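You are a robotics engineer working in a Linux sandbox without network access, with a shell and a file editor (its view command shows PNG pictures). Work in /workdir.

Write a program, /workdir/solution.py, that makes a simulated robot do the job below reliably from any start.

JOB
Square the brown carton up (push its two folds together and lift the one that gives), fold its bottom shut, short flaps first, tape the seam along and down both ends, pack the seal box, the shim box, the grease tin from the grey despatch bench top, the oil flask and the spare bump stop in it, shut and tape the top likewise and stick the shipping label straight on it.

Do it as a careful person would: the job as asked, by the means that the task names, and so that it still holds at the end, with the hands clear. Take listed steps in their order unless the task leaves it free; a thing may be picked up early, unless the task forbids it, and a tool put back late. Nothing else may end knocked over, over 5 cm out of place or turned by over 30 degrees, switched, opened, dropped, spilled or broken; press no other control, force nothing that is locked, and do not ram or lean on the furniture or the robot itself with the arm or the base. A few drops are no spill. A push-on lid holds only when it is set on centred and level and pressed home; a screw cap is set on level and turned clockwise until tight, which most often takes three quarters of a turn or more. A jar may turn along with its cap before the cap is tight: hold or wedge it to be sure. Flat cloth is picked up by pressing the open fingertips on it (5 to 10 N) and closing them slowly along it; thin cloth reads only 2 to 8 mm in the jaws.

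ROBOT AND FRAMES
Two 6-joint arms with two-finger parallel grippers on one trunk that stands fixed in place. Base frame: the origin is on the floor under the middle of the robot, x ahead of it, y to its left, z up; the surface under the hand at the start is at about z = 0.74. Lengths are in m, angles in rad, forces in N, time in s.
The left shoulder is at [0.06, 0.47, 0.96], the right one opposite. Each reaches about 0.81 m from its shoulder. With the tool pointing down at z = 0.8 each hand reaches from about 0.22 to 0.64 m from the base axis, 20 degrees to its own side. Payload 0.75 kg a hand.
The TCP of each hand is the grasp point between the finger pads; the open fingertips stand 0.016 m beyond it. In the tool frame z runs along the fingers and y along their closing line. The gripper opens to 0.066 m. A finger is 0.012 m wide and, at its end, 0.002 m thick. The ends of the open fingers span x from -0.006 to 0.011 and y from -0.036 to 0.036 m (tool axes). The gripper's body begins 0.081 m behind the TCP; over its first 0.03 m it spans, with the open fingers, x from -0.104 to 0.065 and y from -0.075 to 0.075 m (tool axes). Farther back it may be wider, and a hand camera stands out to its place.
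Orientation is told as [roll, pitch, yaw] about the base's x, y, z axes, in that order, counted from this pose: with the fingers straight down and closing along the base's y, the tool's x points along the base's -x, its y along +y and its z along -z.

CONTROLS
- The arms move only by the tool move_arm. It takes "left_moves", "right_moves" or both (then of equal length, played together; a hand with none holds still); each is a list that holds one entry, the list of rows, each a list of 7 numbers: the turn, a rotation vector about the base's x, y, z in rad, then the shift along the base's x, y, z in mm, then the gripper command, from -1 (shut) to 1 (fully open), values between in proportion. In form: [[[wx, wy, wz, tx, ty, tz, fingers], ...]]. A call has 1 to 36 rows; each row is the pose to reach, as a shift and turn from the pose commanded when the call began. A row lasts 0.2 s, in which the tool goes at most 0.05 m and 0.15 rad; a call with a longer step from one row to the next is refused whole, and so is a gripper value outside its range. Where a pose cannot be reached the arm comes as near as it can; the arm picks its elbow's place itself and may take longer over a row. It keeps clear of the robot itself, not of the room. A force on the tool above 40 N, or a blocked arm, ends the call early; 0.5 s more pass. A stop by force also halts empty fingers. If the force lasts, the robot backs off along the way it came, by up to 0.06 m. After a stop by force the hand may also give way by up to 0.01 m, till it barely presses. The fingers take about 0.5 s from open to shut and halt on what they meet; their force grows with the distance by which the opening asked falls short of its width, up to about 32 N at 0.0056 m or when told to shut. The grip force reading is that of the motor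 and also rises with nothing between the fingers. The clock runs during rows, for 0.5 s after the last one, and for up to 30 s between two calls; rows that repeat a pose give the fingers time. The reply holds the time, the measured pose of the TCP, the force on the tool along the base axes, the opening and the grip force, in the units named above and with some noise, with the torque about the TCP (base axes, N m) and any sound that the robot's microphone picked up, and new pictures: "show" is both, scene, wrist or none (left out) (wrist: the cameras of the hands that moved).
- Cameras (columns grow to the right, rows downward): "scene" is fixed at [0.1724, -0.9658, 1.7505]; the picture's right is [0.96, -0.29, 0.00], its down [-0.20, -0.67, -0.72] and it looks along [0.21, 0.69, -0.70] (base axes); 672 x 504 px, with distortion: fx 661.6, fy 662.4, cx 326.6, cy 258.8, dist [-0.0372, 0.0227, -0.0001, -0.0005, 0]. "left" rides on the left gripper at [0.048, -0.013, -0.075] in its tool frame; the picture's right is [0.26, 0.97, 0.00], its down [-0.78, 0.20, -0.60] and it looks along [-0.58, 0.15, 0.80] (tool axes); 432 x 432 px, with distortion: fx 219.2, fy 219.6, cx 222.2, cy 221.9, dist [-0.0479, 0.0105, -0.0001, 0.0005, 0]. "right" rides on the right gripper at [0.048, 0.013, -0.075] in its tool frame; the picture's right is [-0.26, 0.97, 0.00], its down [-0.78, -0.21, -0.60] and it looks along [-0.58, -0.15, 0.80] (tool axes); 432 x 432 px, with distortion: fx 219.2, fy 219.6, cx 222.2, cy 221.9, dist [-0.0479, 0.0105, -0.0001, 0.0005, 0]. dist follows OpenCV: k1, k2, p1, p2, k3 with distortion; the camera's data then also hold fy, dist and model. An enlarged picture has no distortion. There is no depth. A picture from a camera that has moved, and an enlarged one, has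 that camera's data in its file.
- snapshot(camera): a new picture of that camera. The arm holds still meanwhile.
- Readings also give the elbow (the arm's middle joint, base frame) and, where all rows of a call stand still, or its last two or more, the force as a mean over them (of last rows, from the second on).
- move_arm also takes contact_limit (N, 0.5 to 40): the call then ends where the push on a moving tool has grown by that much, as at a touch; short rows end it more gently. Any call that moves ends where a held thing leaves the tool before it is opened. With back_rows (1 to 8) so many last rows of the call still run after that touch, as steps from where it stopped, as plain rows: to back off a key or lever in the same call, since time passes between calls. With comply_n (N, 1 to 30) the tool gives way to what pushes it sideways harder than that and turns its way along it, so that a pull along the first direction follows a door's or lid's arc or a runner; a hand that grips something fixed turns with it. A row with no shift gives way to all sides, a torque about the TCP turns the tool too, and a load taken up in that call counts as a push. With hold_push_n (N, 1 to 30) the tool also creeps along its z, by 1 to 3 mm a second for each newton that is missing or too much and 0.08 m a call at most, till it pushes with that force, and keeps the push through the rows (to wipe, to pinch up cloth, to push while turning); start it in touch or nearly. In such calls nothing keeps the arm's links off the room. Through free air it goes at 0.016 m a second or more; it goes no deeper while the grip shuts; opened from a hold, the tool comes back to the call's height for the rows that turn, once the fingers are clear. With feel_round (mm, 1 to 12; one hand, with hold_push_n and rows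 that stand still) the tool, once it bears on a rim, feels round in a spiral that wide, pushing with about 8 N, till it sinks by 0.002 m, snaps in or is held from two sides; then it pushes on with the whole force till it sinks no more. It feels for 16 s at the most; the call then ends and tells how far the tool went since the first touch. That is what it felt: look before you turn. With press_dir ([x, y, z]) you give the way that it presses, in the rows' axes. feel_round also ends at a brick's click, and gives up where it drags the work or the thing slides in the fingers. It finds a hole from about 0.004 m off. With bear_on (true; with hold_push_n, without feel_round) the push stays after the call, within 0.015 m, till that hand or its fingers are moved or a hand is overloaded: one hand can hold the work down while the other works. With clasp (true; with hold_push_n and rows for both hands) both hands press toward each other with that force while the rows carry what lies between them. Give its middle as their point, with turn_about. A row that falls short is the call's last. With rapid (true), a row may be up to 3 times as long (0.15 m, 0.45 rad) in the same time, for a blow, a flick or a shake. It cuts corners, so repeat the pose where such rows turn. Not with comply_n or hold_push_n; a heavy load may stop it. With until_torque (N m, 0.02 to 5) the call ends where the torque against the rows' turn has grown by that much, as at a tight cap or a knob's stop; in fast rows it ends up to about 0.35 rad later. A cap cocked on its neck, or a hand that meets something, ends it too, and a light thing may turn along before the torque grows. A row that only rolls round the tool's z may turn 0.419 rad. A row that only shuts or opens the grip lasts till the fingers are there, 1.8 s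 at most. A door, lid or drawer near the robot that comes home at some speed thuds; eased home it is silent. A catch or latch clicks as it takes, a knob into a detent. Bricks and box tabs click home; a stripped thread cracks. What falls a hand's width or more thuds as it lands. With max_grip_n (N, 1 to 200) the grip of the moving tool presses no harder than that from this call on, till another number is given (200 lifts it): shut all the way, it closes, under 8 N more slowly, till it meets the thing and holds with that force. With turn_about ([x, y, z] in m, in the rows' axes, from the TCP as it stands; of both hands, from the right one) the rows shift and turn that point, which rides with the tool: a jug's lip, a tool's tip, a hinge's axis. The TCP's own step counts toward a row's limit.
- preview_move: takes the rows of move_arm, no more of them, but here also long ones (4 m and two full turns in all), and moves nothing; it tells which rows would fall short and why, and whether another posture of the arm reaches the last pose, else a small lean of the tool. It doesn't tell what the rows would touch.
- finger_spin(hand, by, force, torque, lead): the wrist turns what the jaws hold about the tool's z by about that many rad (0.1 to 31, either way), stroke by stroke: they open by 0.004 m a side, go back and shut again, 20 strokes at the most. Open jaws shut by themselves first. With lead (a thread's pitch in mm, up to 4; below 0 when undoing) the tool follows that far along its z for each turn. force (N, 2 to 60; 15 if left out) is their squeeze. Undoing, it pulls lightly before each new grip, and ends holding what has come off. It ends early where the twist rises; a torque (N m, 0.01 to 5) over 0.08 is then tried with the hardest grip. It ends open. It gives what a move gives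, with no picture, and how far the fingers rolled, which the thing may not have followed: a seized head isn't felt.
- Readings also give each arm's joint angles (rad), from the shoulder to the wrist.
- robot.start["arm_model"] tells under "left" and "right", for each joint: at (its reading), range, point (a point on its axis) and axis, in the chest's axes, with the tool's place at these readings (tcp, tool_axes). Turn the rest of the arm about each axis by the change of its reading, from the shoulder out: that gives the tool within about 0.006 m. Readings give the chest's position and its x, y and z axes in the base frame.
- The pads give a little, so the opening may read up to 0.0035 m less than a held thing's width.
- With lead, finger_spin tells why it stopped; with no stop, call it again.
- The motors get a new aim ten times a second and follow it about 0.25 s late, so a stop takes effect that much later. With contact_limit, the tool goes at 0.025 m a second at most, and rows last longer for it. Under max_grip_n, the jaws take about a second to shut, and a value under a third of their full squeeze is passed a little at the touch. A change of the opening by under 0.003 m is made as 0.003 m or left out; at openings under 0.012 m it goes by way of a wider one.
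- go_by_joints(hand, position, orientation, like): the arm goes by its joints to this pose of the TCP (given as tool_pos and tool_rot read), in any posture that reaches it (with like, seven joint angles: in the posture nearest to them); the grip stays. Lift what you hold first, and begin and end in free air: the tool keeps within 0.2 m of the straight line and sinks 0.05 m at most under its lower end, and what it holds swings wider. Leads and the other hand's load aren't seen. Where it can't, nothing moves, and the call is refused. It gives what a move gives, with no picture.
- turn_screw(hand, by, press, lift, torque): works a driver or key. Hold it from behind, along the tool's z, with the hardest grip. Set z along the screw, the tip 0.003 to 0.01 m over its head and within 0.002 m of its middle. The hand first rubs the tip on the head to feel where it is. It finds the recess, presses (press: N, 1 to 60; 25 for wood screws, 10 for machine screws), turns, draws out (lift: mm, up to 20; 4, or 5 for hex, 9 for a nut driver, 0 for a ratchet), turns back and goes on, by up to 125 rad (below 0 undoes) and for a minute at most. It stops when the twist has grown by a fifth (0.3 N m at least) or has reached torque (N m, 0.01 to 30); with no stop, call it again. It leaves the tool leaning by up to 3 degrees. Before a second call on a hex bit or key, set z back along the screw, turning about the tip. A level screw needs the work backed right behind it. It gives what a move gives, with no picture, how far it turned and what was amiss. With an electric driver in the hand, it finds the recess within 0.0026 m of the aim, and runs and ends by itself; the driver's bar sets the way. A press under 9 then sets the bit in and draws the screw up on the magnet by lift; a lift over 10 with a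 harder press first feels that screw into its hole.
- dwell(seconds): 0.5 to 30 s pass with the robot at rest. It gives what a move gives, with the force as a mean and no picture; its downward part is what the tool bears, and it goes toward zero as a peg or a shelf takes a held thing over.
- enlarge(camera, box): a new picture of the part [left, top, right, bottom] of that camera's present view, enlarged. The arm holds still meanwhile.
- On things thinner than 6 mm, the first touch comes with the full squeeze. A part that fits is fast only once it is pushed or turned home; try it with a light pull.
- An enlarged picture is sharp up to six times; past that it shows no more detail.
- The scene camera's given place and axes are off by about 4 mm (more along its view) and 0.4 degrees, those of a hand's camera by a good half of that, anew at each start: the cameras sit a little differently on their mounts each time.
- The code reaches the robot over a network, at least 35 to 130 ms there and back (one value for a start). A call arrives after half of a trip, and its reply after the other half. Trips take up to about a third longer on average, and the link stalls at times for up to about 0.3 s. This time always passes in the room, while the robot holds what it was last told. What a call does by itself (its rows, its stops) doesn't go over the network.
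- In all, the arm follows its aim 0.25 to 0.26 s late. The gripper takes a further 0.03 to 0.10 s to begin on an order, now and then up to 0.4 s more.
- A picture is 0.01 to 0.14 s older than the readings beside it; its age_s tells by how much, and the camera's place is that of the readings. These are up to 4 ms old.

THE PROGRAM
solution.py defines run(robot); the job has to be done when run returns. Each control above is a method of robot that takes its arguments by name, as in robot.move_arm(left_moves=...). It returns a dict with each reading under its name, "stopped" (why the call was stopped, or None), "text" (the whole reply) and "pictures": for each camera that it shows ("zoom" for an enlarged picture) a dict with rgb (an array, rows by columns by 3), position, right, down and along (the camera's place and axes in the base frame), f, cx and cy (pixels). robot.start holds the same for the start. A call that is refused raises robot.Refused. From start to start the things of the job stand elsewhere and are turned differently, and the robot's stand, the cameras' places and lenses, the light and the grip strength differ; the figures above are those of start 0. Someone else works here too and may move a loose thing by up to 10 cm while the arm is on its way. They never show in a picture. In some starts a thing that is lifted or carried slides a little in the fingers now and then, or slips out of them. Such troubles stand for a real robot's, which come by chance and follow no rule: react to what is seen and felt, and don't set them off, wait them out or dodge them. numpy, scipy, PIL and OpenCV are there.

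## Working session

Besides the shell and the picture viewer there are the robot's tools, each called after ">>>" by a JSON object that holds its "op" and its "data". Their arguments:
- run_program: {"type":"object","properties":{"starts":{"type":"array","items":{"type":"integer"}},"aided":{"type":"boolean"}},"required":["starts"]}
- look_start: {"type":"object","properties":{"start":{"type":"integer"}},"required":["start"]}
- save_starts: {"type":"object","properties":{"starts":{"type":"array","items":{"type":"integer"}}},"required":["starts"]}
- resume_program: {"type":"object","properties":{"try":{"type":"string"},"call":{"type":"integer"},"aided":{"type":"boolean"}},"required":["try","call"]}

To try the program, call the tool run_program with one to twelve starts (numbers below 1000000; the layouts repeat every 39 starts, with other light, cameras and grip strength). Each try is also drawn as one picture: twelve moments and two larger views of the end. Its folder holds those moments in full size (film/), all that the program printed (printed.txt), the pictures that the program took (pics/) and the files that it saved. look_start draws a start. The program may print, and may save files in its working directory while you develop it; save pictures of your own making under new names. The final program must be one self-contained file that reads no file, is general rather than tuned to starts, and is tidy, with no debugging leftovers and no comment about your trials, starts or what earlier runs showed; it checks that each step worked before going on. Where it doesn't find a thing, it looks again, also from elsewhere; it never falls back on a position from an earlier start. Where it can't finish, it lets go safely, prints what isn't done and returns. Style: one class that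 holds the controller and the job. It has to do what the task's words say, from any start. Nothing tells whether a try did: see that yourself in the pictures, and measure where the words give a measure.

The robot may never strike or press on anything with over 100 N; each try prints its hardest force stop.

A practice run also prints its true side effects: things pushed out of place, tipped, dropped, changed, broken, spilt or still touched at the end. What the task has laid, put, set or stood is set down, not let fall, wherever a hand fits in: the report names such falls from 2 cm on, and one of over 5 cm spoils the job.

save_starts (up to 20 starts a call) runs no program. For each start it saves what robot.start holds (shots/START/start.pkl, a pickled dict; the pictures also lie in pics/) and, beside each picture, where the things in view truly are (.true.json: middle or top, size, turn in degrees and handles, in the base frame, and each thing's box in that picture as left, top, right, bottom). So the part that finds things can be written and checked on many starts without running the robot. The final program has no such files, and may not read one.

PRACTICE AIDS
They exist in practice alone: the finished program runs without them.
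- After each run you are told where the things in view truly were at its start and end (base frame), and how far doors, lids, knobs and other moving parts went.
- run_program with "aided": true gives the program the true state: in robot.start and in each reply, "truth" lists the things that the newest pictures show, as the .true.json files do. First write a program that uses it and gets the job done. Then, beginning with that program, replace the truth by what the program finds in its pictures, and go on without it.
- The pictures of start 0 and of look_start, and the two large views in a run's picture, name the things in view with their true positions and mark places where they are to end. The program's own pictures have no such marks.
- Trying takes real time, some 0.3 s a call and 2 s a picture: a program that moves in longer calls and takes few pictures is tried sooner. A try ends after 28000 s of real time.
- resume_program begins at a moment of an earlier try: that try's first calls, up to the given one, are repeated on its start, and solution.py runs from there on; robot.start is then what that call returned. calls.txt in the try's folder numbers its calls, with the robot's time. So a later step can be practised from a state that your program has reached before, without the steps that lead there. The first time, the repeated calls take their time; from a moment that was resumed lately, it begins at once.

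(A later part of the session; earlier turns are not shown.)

```bash
cd /workdir; cat src/c_motion.py; cat src/h_job.py
```

```text
class Packer:
    """Moves the two arms, looks through the cameras and does the job."""

    def __init__(self, robot):
        self.robot = robot
        self.state = dict(robot.start)
        self.errors = {camera: np.zeros(18) for camera in CAMERAS}
        self.way = {hand: np.zeros(6) for hand in SIDE}
        self.grip = {hand: 1.0 for hand in SIDE}
        self.goal = {hand: self.tool(hand) for hand in SIDE}
        self.aim, self.command, self.places, self.held = {}, {}, {}, {}
        self.misses, self.gun_home, self.fold_pushes = [], None, cycle((16, 19, 14, 22))
        self.upset = self.barred = self.jammed = False
        self.blocks = {"bench": (pose([0.7, 0, 0.37]), [0.48, 2, 0.37]),
                       "stand": (pose([-0.2, 0, 0.415]), [0.383, 0.61, 0.415]),
                       "board": board(pose([0.53, -0.15, TABLE]), 0.45),
                       "unseen": (pose([0.45, -0.2, TABLE]), [0.3, 0.7, 0.085])}
        for hand in SIDE:
            self.blocks[hand + " shoulder"] = pose(shoulder(hand) - 0.04 * Z), [0.055, 0.055, 0.09]
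            self.blocks[hand + " foot"] = pose(shoulder(hand) - 0.13 * Z), [0.104, 0.062, 0.055]
        self.rest_free(SIDE)
        self.mount = {hand: inverse(self.reading(hand)) @ camera_pose(robot.start["pictures"][hand]) for hand in SIDE}
        self.grey = {camera: np.float32([140, 145, 155]) for camera in CAMERAS}

    # ------------------------------------------------------------ readings

    def call(self, name, **arguments):
        try:
            reply = getattr(self.robot, name)(**arguments)
        except self.robot.Refused as refusal:
            self.rest_free(SIDE)
            raise Trouble(f"a call was refused ({refusal})") from refusal
        self.state.update(reply)
        return reply

    def reading(self, hand):
        turn = Rotation.from_euler("xyz", self.state[hand + "_tool_rot"]).as_matrix()
        return pose(self.state[hand + "_tool_pos"], turn @ TOOL_DOWN)

    def joints(self, hand):
        return joints_for(hand, self.reading(hand))[0]

    def tool(self, hand):
        """Where the tool truly is."""
        return true_pose(hand, self.errors[hand], self.joints(hand))

    def posture(self, hand, frame, near=np.zeros(6)):
        """Joint readings at which the tool is truly at frame, and their margin."""
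        errors = self.errors[hand]
        joints, margin = joints_for(hand, inverse(arm_foot(hand, errors)) @ frame, near)
        return joints - errors[:6], margin

    def solve(self, hand, frame, near):
        joints, margin = self.posture(hand, frame, near)
        if margin < -0.1:
            raise Trouble(f"the {hand} arm cannot reach {frame[:3, 3].round(2)}")
        return joints

    # ------------------------------------------------------------ moving

    def rest_free(self, hands):
        """These hands touch nothing, so their readings tell where their commands lie."""
        for hand in hands:
            self.aim[hand] = self.joints(hand)
            self.command[hand] = forward(hand, self.aim[hand] + lag(hand, self.aim[hand], self.way[hand]))

    def play(self, rows, grip, **options):
        """Sends the arms through rows of joint angles."""
        self.grip.update(grip or {})
        for first in range(0, len(next(iter(rows.values()))), 36):
            moves = {}
            for hand in rows:
                start, steps = self.command[hand], []
                for joints in rows[hand][first:first + 36]:
                    self.way[hand] = np.clip(self.way[hand] + (joints - self.aim[hand]) / 0.002, -1, 1)
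                    step = difference(self.command[hand], forward(hand, joints + lag(hand, joints, self.way[hand])))
                    step /= max(1, np.linalg.norm(step[:3]) / 0.049, np.linalg.norm(step[3:]) / 0.148)
                    self.aim[hand], self.command[hand] = joints, nudged(self.command[hand], step)
                    step = difference(start, self.command[hand])
                    steps.append(np.r_[step[3:], 1000 * step[:3], self.grip[hand]].tolist())
                moves[hand + "_moves"] = [steps]
            reply = self.call("move_arm", **moves, **options)
            if reply["stopped"]:
                for hand in SIDE:
                    self.aim[hand], self.command[hand] = self.joints(hand), self.reading(hand)
                    self.goal[hand] = self.tool(hand)
                raise Trouble(f"a move was stopped ({reply['stopped']})")
            self.rest_free([hand for hand in rows if f"{hand} hand out of reach" in reply["text"]])

    def move(self, speed=0.15, spin=0.6, grip=None, rest=1, free=(), options=None, **paths):
        """Takes each named hand along straight lines through its pose or poses, both in step.

        The hands in free touch nothing at the end.
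        """
        paths = {hand: list(np.reshape(path, (-1, 4, 4))) for hand, path in paths.items()}
        legs = max([1] + [len(path) for path in paths.values()])
        for hand in grip or {}:
            paths.setdefault(hand, [self.goal[hand]] * legs)
        times, routes, rows = np.full(legs, 1e-3), {}, {}
        for hand, path in paths.items():
            routes[hand] = [true_pose(hand, self.errors[hand], self.aim[hand])] + path
            steps = np.array([difference(a, b) for a, b in zip(routes[hand], path)])
            times = np.max([times, np.linalg.norm(steps[:, :3], axis=1) / speed,
                            np.linalg.norm(steps[:, 3:], axis=1) / spin], axis=0)
        clock = np.linspace(0, times.sum(), int(times.sum() / 0.2) + 2)[1:]
        marks = np.r_[np.interp(clock, np.r_[0, np.cumsum(times)], np.arange(legs + 1)), [legs] * rest]
        for hand, route in routes.items():
            joints, rows[hand] = self.aim[hand], []
            for mark in marks:
                leg = min(int(mark), legs - 1)
                joints = self.solve(hand, blend(route[leg], route[leg + 1], mark - leg), joints)
                rows[hand].append(joints)
        self.goal.update({hand: path[-1] for hand, path in paths.items()})
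        self.play(rows, grip, **(options or {}))
        self.rest_free(free)

    def swing(self, grip=None, **targets):
        """Takes each named hand through free air by its joints to its pose."""
        ends, count = {}, 1
        self.goal.update(targets)
        for hand, frame in targets.items():
            start, end = self.aim[hand], self.solve(hand, frame, np.zeros(6))
            way = [forward(hand, joints) for joints in np.linspace(start, end, 11)]
            steps = np.array([difference(a, b) for a, b in zip(way, way[1:])])
            count = max(count, 10 * np.linalg.norm(steps[:, :3], axis=1).max() / 0.045,
                        10 * np.linalg.norm(steps[:, 3:], axis=1).max() / 0.14, np.abs(end - start).max() / 0.2)
            ends[hand] = start, end
        rows = {hand: [*np.linspace(start, end, int(count) + 2)[1:], end] for hand, (start, end) in ends.items()}
        self.play(rows, grip)
        self.rest_free(targets)

    def balls(self, hand, joints):
        """Middles and radii of balls that cover an arm and what it holds."""
        load = []
        if hand in self.held:
            name, frame = self.held[hand]
            load = [[*apply(frame, ball[:3]), ball[3]] for ball in thing_balls(name)]
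        middles, radii = arm_balls(hand, joints + self.errors[hand][:6], 0.033 * (self.grip[hand] + 1), load)
        return apply(arm_foot(hand, self.errors[hand]), middles), radii

    def clearance(self, hand, joints, other):
        """The gap between an arm and anything known on the bench or the other arm, at these joint angles of both."""
        middles, radii = self.balls(hand, joints)
        others, sizes = self.balls(OTHER[hand], other)
        gaps = np.linalg.norm(middles[:, None] - others, axis=2).T - sizes[:, None] - 0.02
        return (np.vstack([gaps] + [block_gap(block, middles) for block in self.blocks.values()]) - radii).min()

    def travel(self, grip=None, margin=0.025, **targets):
        """Takes each named hand straight up, over whatever lies between, and straight down to its pose."""
        starts, ends = {}, {}
        last = {**self.aim, **{hand: self.solve(hand, target, np.zeros(6)) for hand, target in targets.items()}}
        ways = {hand: np.linspace(self.aim[hand], last[hand], 15) for hand in SIDE}
        for hand, target in targets.items():
            best = None
            for up, down in sorted(np.ndindex(6, 6), key=sum):
                start = leaned(hand, shifted(self.goal[hand], 0.05 * up * Z)) if up else self.goal[hand]
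                end = leaned(hand, shifted(target, 0.05 * down * Z)) if down else target
                if min(room(hand, [start]) if up else 0, room(hand, [end, target])) < -0.05:
                    continue
                way = np.linspace(self.solve(hand, start, self.aim[hand]), self.solve(hand, end, np.zeros(6)), 15)
                gaps = np.array([self.clearance(hand, *both) for both in zip(way, ways[OTHER[hand]])])
                short = (np.minimum(margin, np.minimum(gaps[0] + RAMP, gaps[-1] + RAMP[::-1])) - gaps).max()
                lack = max(short, 0) + np.maximum(0.01 - gaps[[0, -1]], 0).sum() / 2
                if best is None or lack < best[0] - 0.001:
                    best = lack, short, start, end, way
                if lack == 0:
                    break
            if best is None or best[1] > margin:
                raise Trouble(f"the {hand} hand has no free way to {target[:3, 3].round(2)}")
            starts[hand], ends[hand], ways[hand] = best[2:]
        if any(starts[hand] is not self.goal[hand] for hand in targets):
            self.move(free=targets, speed=0.2, rest=0, **starts)
        self.swing(grip, **ends)
        if any(ends[hand] is not targets[hand] for hand in targets):
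            self.move(free=targets, **targets)

    def offset(self, hand):
        """Where the tool is, counted from its goal."""
        return (self.tool(hand) - self.goal[hand])[:3, 3]

    def settle(self, *hands):
        """Brings hands that touch nothing exactly to their goals."""
        for _ in range(2):
            off = [hand for hand in hands if np.linalg.norm(self.offset(hand)) > 0.002]
            if off:
                self.move(free=off, **{hand: self.goal[hand] for hand in off})

    def back_off(self, hand, distance):
        return leaned(hand, self.goal[hand] @ pose(-distance * Z))

    def raised(self, hand, height):
        return leaned(hand, shifted(self.goal[hand], height * Z))

    def back_and_up(self, hand, distance, height):
        return [self.back_off(hand, distance), leaned(hand, shifted(self.back_off(hand, distance), height * Z))]

    def span(self):
        """The distance between the two hands' fingertips."""
        return np.linalg.norm(apply(self.tool("left"), FINGERTIP) - apply(self.tool("right"), FINGERTIP))

    def opening(self, hand):
        return self.state[hand + "_opening"]

    # ------------------------------------------------------------ packing and labelling

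    def pack(self, name):
        """Sets an item down at its place in the carton."""

        def choose(place):
            for grasp in self.packing_grasps(name, place):
                return grasp
            raise Trouble(f"the {name} cannot be gripped for packing")

        if self.packed(name):
            print(f"The {name} slipped out of the fingers into the carton.")
            return
        self.spot(name)
        for _ in range(3):
            if not self.packing_grasps(name, self.places[name]):
                self.park(name)
        self.take_item(name, "left", choose)
        way = into_slot(self.carton, name, self.held["left"][1])
        over = leaned("left", way[0])
        self.travel(left=over)
        for end in (2, 4, 6):
            self.move(speed=0.06, left=way[max(end - 2, 1):end])
            if self.offset("left")[2] > 0.013:
                self.move(speed=0.08, free=["left"], left=way[end - 2:0:-1] + [over])
                self.locate(["left"], 0.02, 0.1)
                raise Trouble("the hand came down on a flap")
        self.move(speed=0.025, left=way[6:])
        if not self.holds("left"):
            raise Trouble(f"the {name} slipped out")
        self.release("left")
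        self.move(speed=0.08, free=["left"], left=[shifted(way[-1], 0.12 * Z), over])
        self.locate(["left"], 0.02, 0.05)
        if not self.packed(name):
            raise Trouble(f"the {name} is not in the carton")
        del self.blocks[name]

    def packed(self, name):
        return (np.abs(apply(inverse(self.carton), self.places[name][:3, 3])[:2]) < [LENGTH / 2, WIDTH / 2]).all()

    def take_label(self):
        """Peels the label off its feeder, with the hand swung so that the arm reaches both feeder and carton."""
        label = self.spot("label")
        places = [slid(self.carton, [x, y, turn])
                  for y in np.arange(0, -0.1, -0.03) for x, turn in ((0, 0), (0, 0.2), (-0.02, -0.2))]
        choices = product(places, sorted(range(-45, 41, 5), key=abs))
        place, self.label_swing = self.best_place(choices, lambda choice: labelling(label, choice[1], choice[0]))
        self.shift(partial(labelling, label, self.label_swing), place)
        self.withdraw("right")
        label = self.spot("label")
        way = peeling(label, self.label_swing)
        self.travel(grip={"left": -0.3}, left=way[0])
        self.settle("left")
        self.move(speed=0.05, free=["left"], left=way[1])
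        self.settle("left")
        self.move(grip={"left": -1}, rest=5, options={"max_grip_n": 200})
        self.move(speed=0.04, left=way[2:])
        self.move(free=["left"], left=self.raised("left", 0.12))
        if self.find_near("label", [self.picture("scene")], label, 0.01, 10) is not None:
            raise Trouble("the label did not come off its feeder")
        self.held["left"] = "label", inverse(way[1]) @ label

    def dab(self, x, y):
        """Presses the right fingertips on a spot of the label."""
        self.move(speed=0.06, free=["right"], right=[self.raised("right", 0.025), dabbing(self.carton, x, y, 0.012)])
        self.move(speed=0.025, right=dabbing(self.carton, x, y, -0.008))

    def lay_label(self):
        """Lays the label along the carton's top, and lets it go once the right hand has pressed its far end on."""
        way = laying(self.carton, self.label_swing)
        self.travel(left=way[0])
        self.settle("left")
        self.move(speed=0.04, left=way[1:5])
        del self.held["left"]
        self.travel(grip={"right": -1}, right=dabbing(self.carton, 0.04, 0, 0.03))
        self.dab(0.035, 0)
        self.move(grip={"left": -0.7}, rest=3)
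        self.move(speed=0.03, left=way[5])
        self.move(free=["left"], left=way[6])

    def label_turn(self):
        """By how many degrees the label on the carton's top is askew, or None if it is not there."""
        middle, views = apply(self.carton, [0, LABEL_Y, ON_END]), self.views_of(self.carton[:3, 3], SIDE)
        maps, grid = self.above(views, ["light"], middle[2], middle[:2] - 0.11, middle[:2] + 0.11, 0.0015)
        angles = bearing(self.carton[:, 0]) + np.arange(-44, 45, 2) * DEG
        score, frame = match(maps, grid, THINGS["label"][3][:2], angles)
        if score < 0.25 or np.linalg.norm(frame[:3, 3] - middle) > 0.04:
            return None
        return (bearing(frame[:, 0]) - bearing(self.carton[:, 0])) / DEG

    def label(self):
        """Sticks the label on the carton's top and presses it down all over."""
        if "left" not in self.held and self.label_turn() is None:
            self.take_label()
        if "left" in self.held:
            self.lay_label()
        self.travel(grip={"right": -1}, right=dabbing(self.carton, 0.04, 0, 0.03))
        for x, y in product((0.04, 0.012, -0.016, -0.044), (0, 0.024, -0.024)):
            self.dab(x, y)
        self.move(free=["right"], right=self.raised("right", 0.08))
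        self.locate(corner=0.02, flaps=0.01)
        turn = self.label_turn()
        if turn is None:
            raise Trouble("the label is not on the carton")
        if abs(turn) > 8:
            print(f"The label is {abs(turn):.0f} degrees askew.")

    # ------------------------------------------------------------ the job

    def let_go(self, keep=None):
        """Gets both hands free, and empty but for the thing to keep."""
        for hand in SIDE:
            if hand in self.held and not self.holds(hand):
                self.release(hand, 0.066)
            if hand not in self.held and self.grip[hand] < -0.9:
                self.move(grip={hand: -0.5}, rest=3)
        for hand in SIDE:
            start = self.goal[hand] if hand in self.held else self.back_off(hand, 0.015)
            with suppress(Trouble):
                self.move(speed=0.06, free=[hand], **{hand: [start, leaned(hand, shifted(start, 0.06 * Z))]})
        for hand, (name, _) in list(self.held.items()):
            if name == "tape gun":
                self.return_gun()
            elif name != keep:
                self.set_down(hand, self.places[name])

    def recover(self):
        """Lets go after a step went wrong, and looks how the carton now stands."""
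        self.let_go(keep="label")
        if "carton" in self.blocks:
            self.locate(corner=0.2, flaps=0.3)
        self.upset = False

    def attempt(self, step, *arguments, tries=4):
        """Does a step, and begins it anew if it goes wrong."""
        for count in range(1, tries + 1):
            try:
                if self.upset:
                    self.recover()
                return step(*arguments)
            except Trouble as trouble:
                self.note_trouble(trouble)
                if count == tries:
                    raise

    def note_trouble(self, trouble):
        print(f"At {self.state['time_s']:.0f} s: {trouble}.")
        self.upset = True

    def prepare(self):
        self.survey()
        self.plan()

    def steps(self):
        return [("find the things", self.prepare),
                ("make room on the bench", self.clear_bench),
                ("square the carton up", self.square),
                ("stand it up", self.stand_up),
                ("fold the bottom's short flaps", self.fold_short_flaps),
                ("shut and tape the bottom", self.seal),
                ("put the tape gun back", self.tidy_gun),
                ("turn the carton over", self.turn_over),
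                *[(f"pack the {name}", self.pack, name) for name in SLOTS],
                ("fold the top's short flaps", self.fold_short_flaps),
                ("shut and tape the top", self.seal),
                ("stick the label on", self.label),
                ("put the tape gun back", self.tidy_gun)]

    def work(self):
        """Does the steps in turn, tells what could not be done and takes the hands away."""
        left_to_do = self.steps()
        try:
            while left_to_do:
                self.attempt(*left_to_do[0][1:])
                del left_to_do[0]
            print("The carton is packed, taped and labelled.")
        except Exception as failure:
            print(f"Giving up ({failure!r}). Not done:", "; ".join(step[0] for step in left_to_do))
            with suppress(Trouble):
                self.let_go()
        for hand in [*SIDE, *SIDE]:
            with suppress(Trouble):
                self.withdraw(hand)
```

```bash
cd /workdir; cat src/e_bench.py; ls runs/146_start41 runs/146_start41/film; grep -n -B12 -A4 "left the tool" runs/146_start41/calls.txt | cut -c1-260
```

```text
    # ------------------------------------------------------------ the bench and the places for the work

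    def survey(self):
        """Finds the carton, the bench's edges, the leaflet's board and everything else."""
        views = self.overview()
        self.calibrate(views)
        maps, grid = self.above(views, ["card", "grey", "light"], TABLE, (0.12, -0.6), (0.85, 0.6), 0.004)
        top, step = np.maximum(maps["card"], maps["grey"]), [1, 1, 1, -1, -1, -1]
        self.near_edge = grid[np.convolve(top[:70, 25:200].mean(axis=1), step, "valid").argmax() + 3, 0, 0]
        self.left_edge = grid[0, np.convolve(top[50:120, 190:].mean(axis=0), step, "valid").argmin() + 193, 1]
        far = np.s_[90:, :225]
        _, foot = match({name: maps[name][far] for name in maps}, grid[far], BOARD, np.arange(-15, 16, 2) * DEG)
        self.blocks["board"] = board(foot, 0.215)
        for name in THINGS:
            if self.find_near(name, views, pose([0.45, -0.6 if name == "tape gun" else 0.1, TABLE]), 0.38) is None:
                self.spot(name, views)
        del self.blocks["unseen"]

    def misfit(self, needs, names):
        """How much room the work lacks: at the arms' limits, and between these blocks and the arms or the carton."""
        middles, radii, margin = needs
        lacks = [0.02 - margin / 7]
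        for name in names:
            gaps = block_gap(self.blocks[name], middles) - radii
            lacks += [0.02 - gaps[radii > 0].min(), 0.7 * (0.022 - gaps[radii == 0].min())]
        return np.linalg.norm(np.maximum(lacks, 0))

    def best_place(self, places, work):
        """The first of the places where the work has room and is within reach, else the one that lacks least."""
        best = np.inf, None
        for place in places:
            misfit = self.misfit(work(place), FIXTURES)
            if misfit < best[0] - 0.001:
                best = misfit, place
            if misfit < 0.001:
                break
        return best[1]

    def suits(self, work, place, planned, slack):
        """Whether a place near the planned one is about as good for the work."""
        names = set(self.blocks) - {"bench", "carton"}
        near = np.abs(difference(place, planned) * [1, 1, 0, 0, 0, 0.2]).max() < 0.025 + 2 * slack
        return near and self.misfit(work(place), names) < self.misfit(work(planned), names) + slack

    def places_near(self, x, y, degrees, height, turns):
        """Frames on the bench about a wanted one, nearest first."""
        steps = product((0, 0.02, 0.04, -0.02, -0.04), np.arange(-0.18, 0.07, 0.02), turns)
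        steps = sorted(steps, key=lambda step: np.linalg.norm(np.array(step) * [1.3, 1, 0.003]))
        return [standing(x + dx, y + dy, (degrees + turn) * DEG, height)
                for dx, dy, turn in steps if x + dx > self.near_edge + 0.085]

    def plan(self):
        """Chooses the places for squaring, taping and packing, and notes what part of the bench they take."""
        edge = self.near_edge
        folds = self.places_near(max(0.36, edge + 0.11), 0.04, -90, 0, (0, 8, -8, 16, -16))
        self.fold_place, self.slide = self.best_place(product(folds, (0, 0.04, 0.08)), lambda choice: squaring(*choice))
        places = self.places_near(max(0.35, edge + 0.12), -0.1, -38, ON_END, (0, 8, -8, 16, -16, 24))
        self.work_place = self.best_place(places, taping)
        places = self.places_near(max(0.35, edge + 0.13), -0.05, -75, ON_END, (0, 6, -8, -16))
        self.pack_place = self.best_place(places, packing)
        points = [carton_points(lying(fold, 0.03), 0.03) for fold in self.drag_way(self.fold_place)]
        points += [carton_points(frame) for frame in standing_up(lying(self.fold_place, np.pi / 2), self.pack_place)]
        points += [carton_points(blend(self.pack_place, self.work_place, share)) for share in (0.3, 0.6)]
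        middles, radii, _ = joined(squaring(self.fold_place, 0), taping(self.work_place), packing(self.pack_place),
                                   sweep([("left", on_blank("left", [self.fold_place], 0.045)[0])], points))
        low = middles[:, 2] - radii < TABLE + 0.05
        self.taken = middles[low, :2], np.maximum(radii[low], 0.005)

    def spare_room(self, name, place):
        """How far an item at this place is from the part of the bench that the work takes."""
        middles, radii = self.taken
        frame, half = thing_block(name, place)
        return (block_gap((frame, half), np.c_[middles, np.full(len(radii), frame[2, 3])]) - radii).min()

    # ------------------------------------------------------------ items

    def gap(self, hand, frames, blocks):
        """The least gap between these blocks and an arm at any of these poses."""
        middles, radii, _ = sweep([(hand, frame) for frame in frames], [])
        return min((block_gap(block, middles) - radii).min() for block in blocks)

    def merit(self, hand, frame, blocks):
        """How well a hand can get to a pose among blocks: its least gap or joint margin, in m, up to 12 mm."""
        joints, margin = self.posture(hand, frame)
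        if margin < 0.05:
            return -1
        way_in = [frame @ pose(-back * Z) for back in (0, 0.02, 0.04, 0.065)] + [hovering(hand, frame)]
        over = min(self.posture(hand, way, joints)[1] for way in (way_in[2], leaned(hand, shifted(frame, 0.06 * Z))))
        return min(self.gap(hand, way_in, blocks), (margin - 0.05) / 24, over / 5, 0.012) if over > 0 else -1

    def around(self, name, **instead):
        """The blocks round a thing; the hands' fingertips may come down to the bench and to flat card."""
        blocks = {**self.blocks, **instead}
        flat = ["bench", "carton"] if min(blocks["carton"][1]) < 0.01 else ["bench"]
        return [(shifted(frame, -0.01 * Z) if other in flat else frame, half)
                for other, (frame, half) in blocks.items() if other != name]

    def grasps(self, name, hand, place, leans, blocks, least=-0.002):
        """Usable tool poses round an item at this place, the most fitting first. Round items sit deep in the jaws."""
        length, width, height, _ = THINGS[name]
        depth = 0.009 if length == width else 0.003
        middle = np.array([-0.008 * (name == "oil flask"), 0, height / 2 + depth / 3])
        home = bearing(place[:3, 3] - shoulder(hand)) - bearing(place[:, 0])
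        turns = home + np.arange(0, 360, 20) * DEG if length == width else np.array([0, np.pi])
        found = []
        for lean, tilt, turn in product(leans, (0, 12, -12) if length != width else [0], turns):
            grasp = pose(middle, rot(Z * turn) @ hand_axes(lean, tilt)) @ pose(depth * Z - FINGERTIP)
            merit = self.merit(hand, place @ grasp, blocks)
            merit -= 0.008 * sum(np.linalg.norm(difference(place @ grasp, miss) * [8, 8, 8, 1, 1, 1]) < 0.3
                                 for miss in self.misses)
            if merit > least:
                found.append((merit - 2e-4 * (abs(lean - leans[0]) + abs(tilt)) - 1e-3 * abs(wrap(turn - home)), grasp))
        return [grasp for _, grasp in sorted(found, key=lambda entry: -entry[0])]

    def packing_grasps(self, name, place, least=-0.002):
        """Grasps by which an item can be set level into the carton when that stands ready for packing."""
        blocks = self.around(name, carton=carton_block(self.pack_place, np.pi / 2, np.r_[OPEN, SHUT]))
        return self.grasps(name, "left", place, SLOTS[name][1] + np.array([0, 10, -10, 20, -20]), blocks, least)

    def unmoved(self, name, hand, slack):
        """Whether the hand's camera shows a thing about where it was; if not, it is looked for."""
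        place = self.places[name]
        if self.find_near(name, [self.picture(hand)], place, 0.02, 10, 0.38) is None:
            self.spot(name)
            return False
        return np.abs(difference(place, self.places[name]) * [1, 1, 0, 0, 0, 0.07]).max() < slack

    def pick(self, name, hand, choose, force):
        """Grips a thing by the grasp that choose gives for its place, with looks on the way down; gives that grasp."""
        for slack in (0.009, 0.009, 0.012, 0.016, 0.022):
            grasp = choose(self.places[name])
            self.travel(grip={hand: 1}, **{hand: hovering(hand, self.places[name] @ grasp)})
            if self.unmoved(name, hand, slack):
                self.move(free=[hand], **{hand: self.places[name] @ grasp @ pose(-0.04 * Z)})
                self.settle(hand)
                if self.unmoved(name, hand, slack):
                    break
        else:
            raise Trouble(f"the {name} is not where it was seen")
        self.move(speed=0.05, **{hand: [self.places[name] @ grasp @ pose(-back * Z) for back in (0.035, 0)]})
        if self.offset(hand)[2] > 0.008:
            self.misses.append(self.goal[hand])
            raise Trouble(f"the fingers did not get down round the {name}")
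        self.move(grip={hand: -1}, rest=7, options={"max_grip_n": force})
        self.held[hand] = name, inverse(self.tool(hand)) @ self.places[name]
        del self.blocks[name]
        return grasp

    def holds(self, hand):
        """Whether the jaws stand at the width of what they should hold."""
        name = self.held[hand][0]
        return -0.011 < self.opening(hand) - {"tape gun": 0.026, "label": 0}.get(name, 2 * THINGS[name][1]) < 0.005

    def take_item(self, name, hand, choose):
        """Picks an item up, after a look at how it sits between the fingers."""
        self.pick(name, hand, choose, 10)
        meant = self.held[hand][1]
        place = self.find_near(name, [self.picture(hand)], self.places[name], 0.02, 20, 0.42)
        self.blocks.pop(name, None)
        if place is not None:
            self.held[hand] = name, inverse(self.tool(hand)) @ place
        if not self.holds(hand) or np.linalg.norm((self.held[hand][1] - meant)[:3, 3]) > 0.015:
            self.release(hand)
            raise Trouble(f"the {name} was not gripped properly")
        self.move(speed=0.1, free=[hand], **{hand: self.raised(hand, 0.07)})

    def release(self, hand, gap=0.008):
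        """Opens the jaws a little, and notes where the thing now stands."""
        name, frame = self.held.pop(hand)
        place = self.tool(hand) @ frame
        self.places[name] = standing(*place[:2, 3], bearing(place[:, 0]), 0)
        self.blocks[name] = thing_block(name, self.places[name])
        self.move(grip={hand: min(1.0, (self.opening(hand) + gap + 0.002) / 0.033 - 1)}, rest=3)

    def set_down(self, hand, place):
        """Sets what the hand holds down on the bench."""
        name, frame = self.held[hand]
        target = shifted(place @ inverse(frame), 0.001 * Z)
        self.travel(**{hand: leaned(hand, shifted(target, 0.07 * Z))})
        self.move(free=[hand], **{hand: shifted(target, 0.02 * Z)})
        self.move(speed=0.02, **{hand: target})
        if not self.holds(hand):
            raise Trouble(f"the {name} slipped out")
        self.release(hand, 0.016)
        self.move(free=[hand], speed=0.1, **{hand: self.back_and_up(hand, 0.04, 0.05)})

    def ready(self, name, place, least=-0.002):
        return self.spare_room(name, place) > 0.015 and len(self.packing_grasps(name, place, least)) > 0

    def parking(self, name, hand, grasp, final=True):
        """A free place for an item in this grasp: out of the work's way if final, else just nearer to the left arm."""
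        size, blocks = THINGS[name][0], self.around(name)
        low, high = (max(self.near_edge, 0.2) + size + 0.01, -0.2), (0.66, self.left_edge - size - 0.005)
        spots = level_grid(low, high, 0.02, TABLE).reshape(-1, 3)
        others = [block for other, block in self.blocks.items() if other not in (name, "bench")]
        free = np.min([block_gap(block, spots + 0.01 * Z) for block in others], axis=0) - size
        away = (np.linalg.norm(spots[:, None, :2] - self.taken[0], axis=2) - self.taken[1]).min(axis=1) - size
        far = np.linalg.norm((spots - shoulder("left"))[:, :2], axis=1)
        now = np.linalg.norm((self.places[name][:3, 3] - shoulder("left"))[:2])
        usable = (free > 0.012) & (away > 0.005 if final else far < now - 0.06)
        worth = np.minimum(free, 0.035) + final * np.minimum(away, 0.04) - (0.1 if final else 1) * np.abs(far - 0.35)
        for k in sorted(np.nonzero(usable)[0], key=lambda k: -worth[k])[:60]:
            home = bearing(spots[k] - shoulder(hand)) - bearing(-grasp[:, 0])
            for turn in (0, 0.7, -0.7, 1.5, -1.5, 2.3, -2.3):
                place = standing(*spots[k, :2], home + turn, 0)
                if self.merit(hand, place @ grasp, blocks) > 0.006 and (not final or self.ready(name, place, 0.005)):
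                    return place
        return None

    def park(self, name):
        """Moves an item out of the work's way, or at least towards the left arm."""
        self.spot(name)
        if self.ready(name, self.places[name]):
            return
        leans = {"left": [SLOTS[name][1], 10, 25, 40, 50, 0, -10, -20], "right": [45, 30, 15, 0, -10]}
        for final, hand in product((True, False), SIDE):
            for grasp in self.grasps(name, hand, self.places[name], leans[hand], self.around(name))[:4]:
                place = self.parking(name, hand, grasp, final)
                if place is not None:
                    self.withdraw(OTHER[hand])
                    self.take_item(name, hand, lambda seen: self.checked(name, hand, seen, grasp))
                    return self.set_down(hand, place)
        self.draw_out(name)

    def draw_out(self, name):
        """Draws an item that is hemmed in or too far off a little way over the bench, by a fingertip on its top."""
        place, balls = self.places[name], np.array(thing_balls(name))
        others = [block for other, block in self.blocks.items() if other not in (name, "bench")]

        def worth(step):
            middles = apply(place, balls[:, :3]) + np.array([0.2, 0.5, 1])[:, None, None] * step
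            gaps = np.min([block_gap(block, middles) - balls[:, 3] for block in others], axis=(0, 2))
            inside = min(middles[-1, :, 0].min() - self.near_edge, self.left_edge - middles[-1, :, 1].max()) - 0.035
            far = np.linalg.norm(middles[-1].mean(axis=0) - shoulder("left"))
            return np.minimum(gaps, 0.03).sum() + 10 * min(inside, 0) - 0.2 * far

        step = max((0.05 * heading(angle) for angle in np.arange(0, 360, 15) * DEG), key=worth)
        top = apply(place, (THINGS[name][2] + 0.001) * Z)
        touches = [(hand, tip_pose(top, slope(heading(bearing(top - shoulder(hand)) + aside), dip * DEG), -Z))
                   for hand, dip, aside in product(SIDE, (80, 65, 50), (0, 0.6, -0.6, 1.2, -1.2))]
        merits = [min(0.004, *(self.merit(hand, frame, self.around(name)) for frame in (touch, shifted(touch, step))))
                  for hand, touch in touches]
        if max(merits) < -0.008:
            raise Trouble(f"there is no way to move the {name} aside")
        hand, touch = touches[np.argmax(merits)]
        self.withdraw(OTHER[hand])
        self.press_along(grip=-1, **{hand: [touch, shifted(touch, step)]})
        self.places[name] = shifted(place, step)
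        self.spot(name)

    def checked(self, name, hand, place, grasp):
        if self.merit(hand, place @ grasp, self.around(name)) < -0.006:
            raise Trouble(f"the {name} cannot be gripped as planned")
        return grasp

    def clear_bench(self):
        """Moves aside the items that are in the work's way or that could not be packed from where they are."""
        for _ in range(4):
            names = [name for name in SLOTS if not self.ready(name, self.places[name])]
            for name in sorted(names, key=lambda name: -self.places[name][1, 3]):
                with suppress(Trouble):
                    self.attempt(self.park, name, tries=1)
        for name in SLOTS:
            if self.spare_room(name, self.places[name]) < 0:
                raise Trouble(f"the {name} is still in the way")
runs/146_start41:
calls.txt
film
film.png
pics
printed.txt
solution.py

runs/146_start41/film:
00_0s.png
01_46s.png
02_84s.png
03_148s.png
04_207s.png
05_311s.png
06_404s.png
07_560s.png
08_624s.png
09_695s.png
10_765s.png
11_845s.png
```

```bash
cd /workdir; awk '{print}' runs/146_start41/calls.txt | cut -c1-170 | awk 'NR>0' | grep -n "" | sed -n '1,3p'; grep -nE "\b(5[0-5][0-9])\.[0-9]" runs/146_start41/calls.txt | cut -c1-200 | head -60; ls runs/146_start41/pics | grep png | tail -60 | tr '\n' ' '
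```

```text
1:1 3.6 s move_arm
2:2 4.7 s dwell
3:3 4.8 s snapshot
274:274 501.2 s move_arm
275:275 505.4 s move_arm
276:276 507.4 s move_arm
277:277 515.2 s move_arm
278:278 515.9 s move_arm
279:279 517.3 s move_arm
280:280 518.3 s move_arm
281:281 520.1 s move_arm
282:282 521.9 s move_arm
283:283 523.1 s move_arm
284:284 525.5 s move_arm
285:285 530.7 s move_arm
286:286 533.7 s move_arm
287:287 536.5 s move_arm
288:288 537.6 s move_arm
289:289 545.2 s move_arm
290:290 546.6 s move_arm
291:291 548.8 s move_arm
292:292 551.0 s move_arm
293:293 557.3 s move_arm
294:294 558.4 s dwell
295:295 558.5 s snapshot
296:296 559.6 s dwell
297:297 559.7 s snapshot
298:298 559.8 s snapshot
374_right.png 377_right.png 381_left.png 384_left.png 388_left.png 390_scene.png 395_left.png 397_right.png 398_scene.png 401_right.png 404_right.png 408_left.png 411_left.png 414_left.png 416_scene.png 419_right.png 422_right.png 425_right.png 428_right.png 431_right.png 435_left.png 438_left.png 441_left.png 443_scene.png 448_left.png 450_right.png 451_scene.png 454_right.png 457_right.png 461_left.png 464_left.png 467_left.png 469_scene.png 472_right.png 475_right.png 478_right.png 481_right.png 484_right.png 488_left.png 491_left.png 494_left.png 496_scene.png 501_left.png 503_right.png 504_scene.png 507_right.png 510_right.png 514_left.png 517_left.png 520_left.png 522_scene.png 525_right.png 528_right.png 531_right.png 534_right.png 537_right.png 541_left.png 544_left.png 547_left.png 549_scene.png 
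```

View /workdir/runs/146_start41/film/07_560s.png

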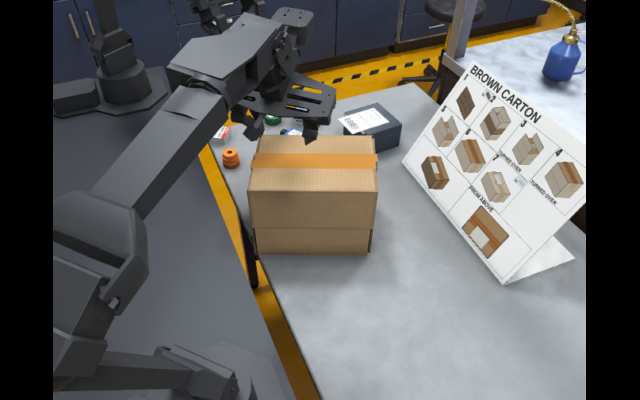

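```bash
cd /workdir; cat tmp/t72.py; cat dev/g44.py; ls dev; grep -n "GUN\|def gun_\|def raising\|ROLL" src/a_geom.py src/a_poses.py src/b_vision.py
```

```text
from ck import *
S=surveys()
class Off(J):
    def call(s,name,**k): return dict(stopped=None,text='')
    def rest_free(s,h): pass
    def play(s,rows,grip,**o):
        s.log.append(rows.get('right',[]))
        for h in rows: s.aim[h]=rows[h][-1]
    def pick(s,name,hand,choose,force):
        g=choose(s.places[name]); s.goal[hand]=s.places[name]@g; s.aim[hand]=s.solve(hand,s.goal[hand],np.zeros(6)); del s.blocks[name]; s.g=g; return g
    def holds(s,h): return True
def lever(s,q):
    T=forward('right',q); G=T@s.held['right'][1]; r=apply(G,[.02,0,.029])-T[:3,3]; return np.cross(r,-Z)@T[:3,1], -G[2,0]
def show(s,tag):
    Q=np.concatenate([np.array(r) for r in s.log if len(r)]); L=np.array([lever(s,q) for q in Q]); z=[forward('right',q)[2,3] for q in Q]
    print(f'  {tag} rows',[len(r) for r in s.log],f'J4 {Q[0,3]:.1f}>{Q[-1,3]:.1f} J6 {Q[0,5]:.1f}>{Q[-1,5]:.1f} lever {L[:,0].min()*1e3:.0f}..{L[:,0].max()*1e3:.0f} end {L[-1,0]*1e3:.0f} mindip {np.degrees(np.arcsin(L[:,1].min())):.0f} zmax {max(z):.2f}',end=''); s.log=[]
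def prep(k):
    s=S[k]; s.p=lambda *a:0; s.plan(); s.__class__=Off; s.log=[]
    for n in SLOTS: s.blocks.pop(n)
    return s
if __name__=='__main__':
  for k in (list(map(int,sys.argv[1:])) or S):
    s=prep(k); print(k,end=' ')
    s.note_carton(s.work_place,np.pi/2,np.r_[SHUT,OPEN]); s.aim['left']=s.solve('left',on_long_flap('left',s.carton,90),np.zeros(6))
    s.take_gun(); s.log=[]; print(f'lean {np.degrees(np.arcsin(s.g[0,2])):.0f}',end='')
    s.travel(right=leaned("right", gun_frame(s.carton,.16,.105, 90) @ inverse(s.held['right'][1]))); show(s,'out')
    s.goal['right']=gun_frame(s.carton,-.07,.125,66)@inverse(s.held['right'][1]); s.aim['right']=s.solve('right',s.goal['right'],s.aim['right'])
    s.aim['left']=s.solve('left',pose([.26,.24,1.06],TOOL_DOWN),np.zeros(6))
    s.travel(right=leaned("right", shifted(s.gun_way[-1], 0.03 * Z))); show(s,'back'); print()
from j import *
def run(robot):
    s=J(robot,resume=('134_start43','survey')); s.way={h:np.zeros(6) for h in SIDE}; s.rest_free(SIDE); s.goal={h:s.tool(h) for h in SIDE}
    s.grip={'left':1,'right':-1}; s.gun_home=s.places['tape gun']; s.note_carton(standing(.348,-.12,-34*DEG,ON_FLAPS),np.pi/2,np.r_[SHUT,OPEN]); del s.blocks['tape gun']
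    for n,(x,y,a) in zip(SLOTS,((.447,.202,-36),(.561,.196,140),(.232,.22,0),(.516,.122,-38),(.248,.14,0))): s.places[n]=standing(x,y,a*DEG,0); s.blocks[n]=thing_block(n,s.places[n])
    s.held['right']='tape gun',inverse(gun_grasp(53)); s.gun_way=raising(s.gun_home,gun_grasp(40))
    def show(): s.picture('scene'); s.p(s.truth.get('red tape gun'))
    old=s.right_gun; import lab; f0=lab.fit_shape
    def fs(*a):
        r=f0(*a); s.p('fit',r); return r
    lab.fit_shape=fs
    def rg():
        s.p('right_gun'); s.verbose=True
        try: old()
        finally: s.verbose=False; show()
    s.right_gun=rg
    try:
        if CFG.get('free'):
            del s.held['right']; s.grip['right']=1; s.st(); s.places['tape gun']=standing(.42,-.62,0,0); show()
        elif CFG.get('drop'):
            x,y,a,side,up=CFG['drop']; T=on_rim(standing(x,y,a*DEG,0),side)@gun_grasp(53)
            s.travel(right=shifted(T,.12*Z)); s.move(right=shifted(T,up*Z)); s.st(); s.release('right',.045); G=T@inverse(gun_grasp(53)); d=(1000*.12*G[:3,2]).tolist(); s.call('move_arm',right_moves=[[[0,0,0,*d,1]]*3],rapid=True); s.rest_free(['right']); s.goal['right']=s.tool('right'); s.move(right=s.raised('right',.12)); show()
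        else:
            try: s.travel(right=leaned("right", shifted(s.gun_way[-1], 0.03 * Z))); s.p('no slip'); return
            except Trouble as e: s.p(e); s.let_go(); show()
        s.attempt(s.tidy_gun); s.withdraw(*SIDE); show()
    except Trouble as e: s.p('TROUBLE',e,where(e))
    except KeyboardInterrupt: pass
    except Exception: s.p(traceback.format_exc()[-1500:])
    s.save()
base.py
body.py
cal.pkl
cart.py
cfg.json
dry.py
dryq.py
e1.py
e10.py
e11.py
e12.py
e13.py
e2.py
e3.py
e4.py
e5.py
e6.py
e7.py
e8.py
e9.py
f1.py
f10.py
f11.py
f12.py
f13.py
f14.py
f15.py
f2.py
f3.py
f4.py
f5.py
f6.py
f7.py
f8.py
f9.py
g.py
g43.py
g44.py
h1.py
h2.py
j.py
lab.py
m.py
mot.py
off.py
p1.py
p2.py
p3.py
p4.py
p5.py
p6.py
p7.py
plot.py
src/a_geom.py:52:ROLL, ROLLER, GUN_LEAN = np.array([0.036, 0.01, 0.029]), np.array([0.1415, -0.05, 0.029]), 53
src/a_geom.py:54:GUN_BALLS = np.array([[*ROLL, 0.056], [*ROLLER, 0.028], [0.1, -0.03, 0.029, 0.03], [-0.14, -0.0165, 0.029, 0.02]])
src/a_geom.py:73:GUN_ON_RIM = [("tape", 1, (0.02, 0, 0.065, 0.02)), ("tape", -1, (0.02, 0, 0.065, 0.05), (0.02, 0, 0.065, 0.03)),
src/a_geom.py:382:    frames = [gun @ pose(ROLL, rot(Z * angle)) for angle in np.arange(6) * np.pi / 6]
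src/a_geom.py:383:    frames = np.array(frames + [gun @ pose([0.106, -0.011, 0.029], rot(-Z * 62 * DEG)), gun @ pose(ROLLER)])
src/a_geom.py:391:    return at_height(place, height) @ pose(axes=rot(-Y * lean * DEG) @ rot(-X * side * np.pi / 2)) @ pose(-ROLL)
src/a_geom.py:397:    return GUN_BALLS if name == "tape gun" else [[x * (length - width), 0, height / 2, 1.3 * width] for x in (-1, 1)]
src/a_poses.py:124:def gun_frame(carton, x, z, dip):
src/a_poses.py:126:    return carton @ pose([x, 0, z], axes(-Y, slope(X, dip * DEG))) @ pose(-ROLLER)
src/a_poses.py:129:def gun_grasp(lean, tilt=0):
src/a_poses.py:134:def raising(place, grasp):
src/a_poses.py:136:    frame, pivot = place @ grasp, (GUN_LEAN + 5) * DEG - np.arcsin(grasp[0, 2])
src/a_poses.py:224:    poses, held, low = [], gun_grasp(GUN_LEAN), at_height(place, ON_END)
src/a_poses.py:231:    gun = [apply(gun_frame(low, x, 0, dip), GUN_BALLS[:, :3] + [0.02, 0.04, 0]) for x, dip in ((0.14, 90), (-0.16, 56))]
```

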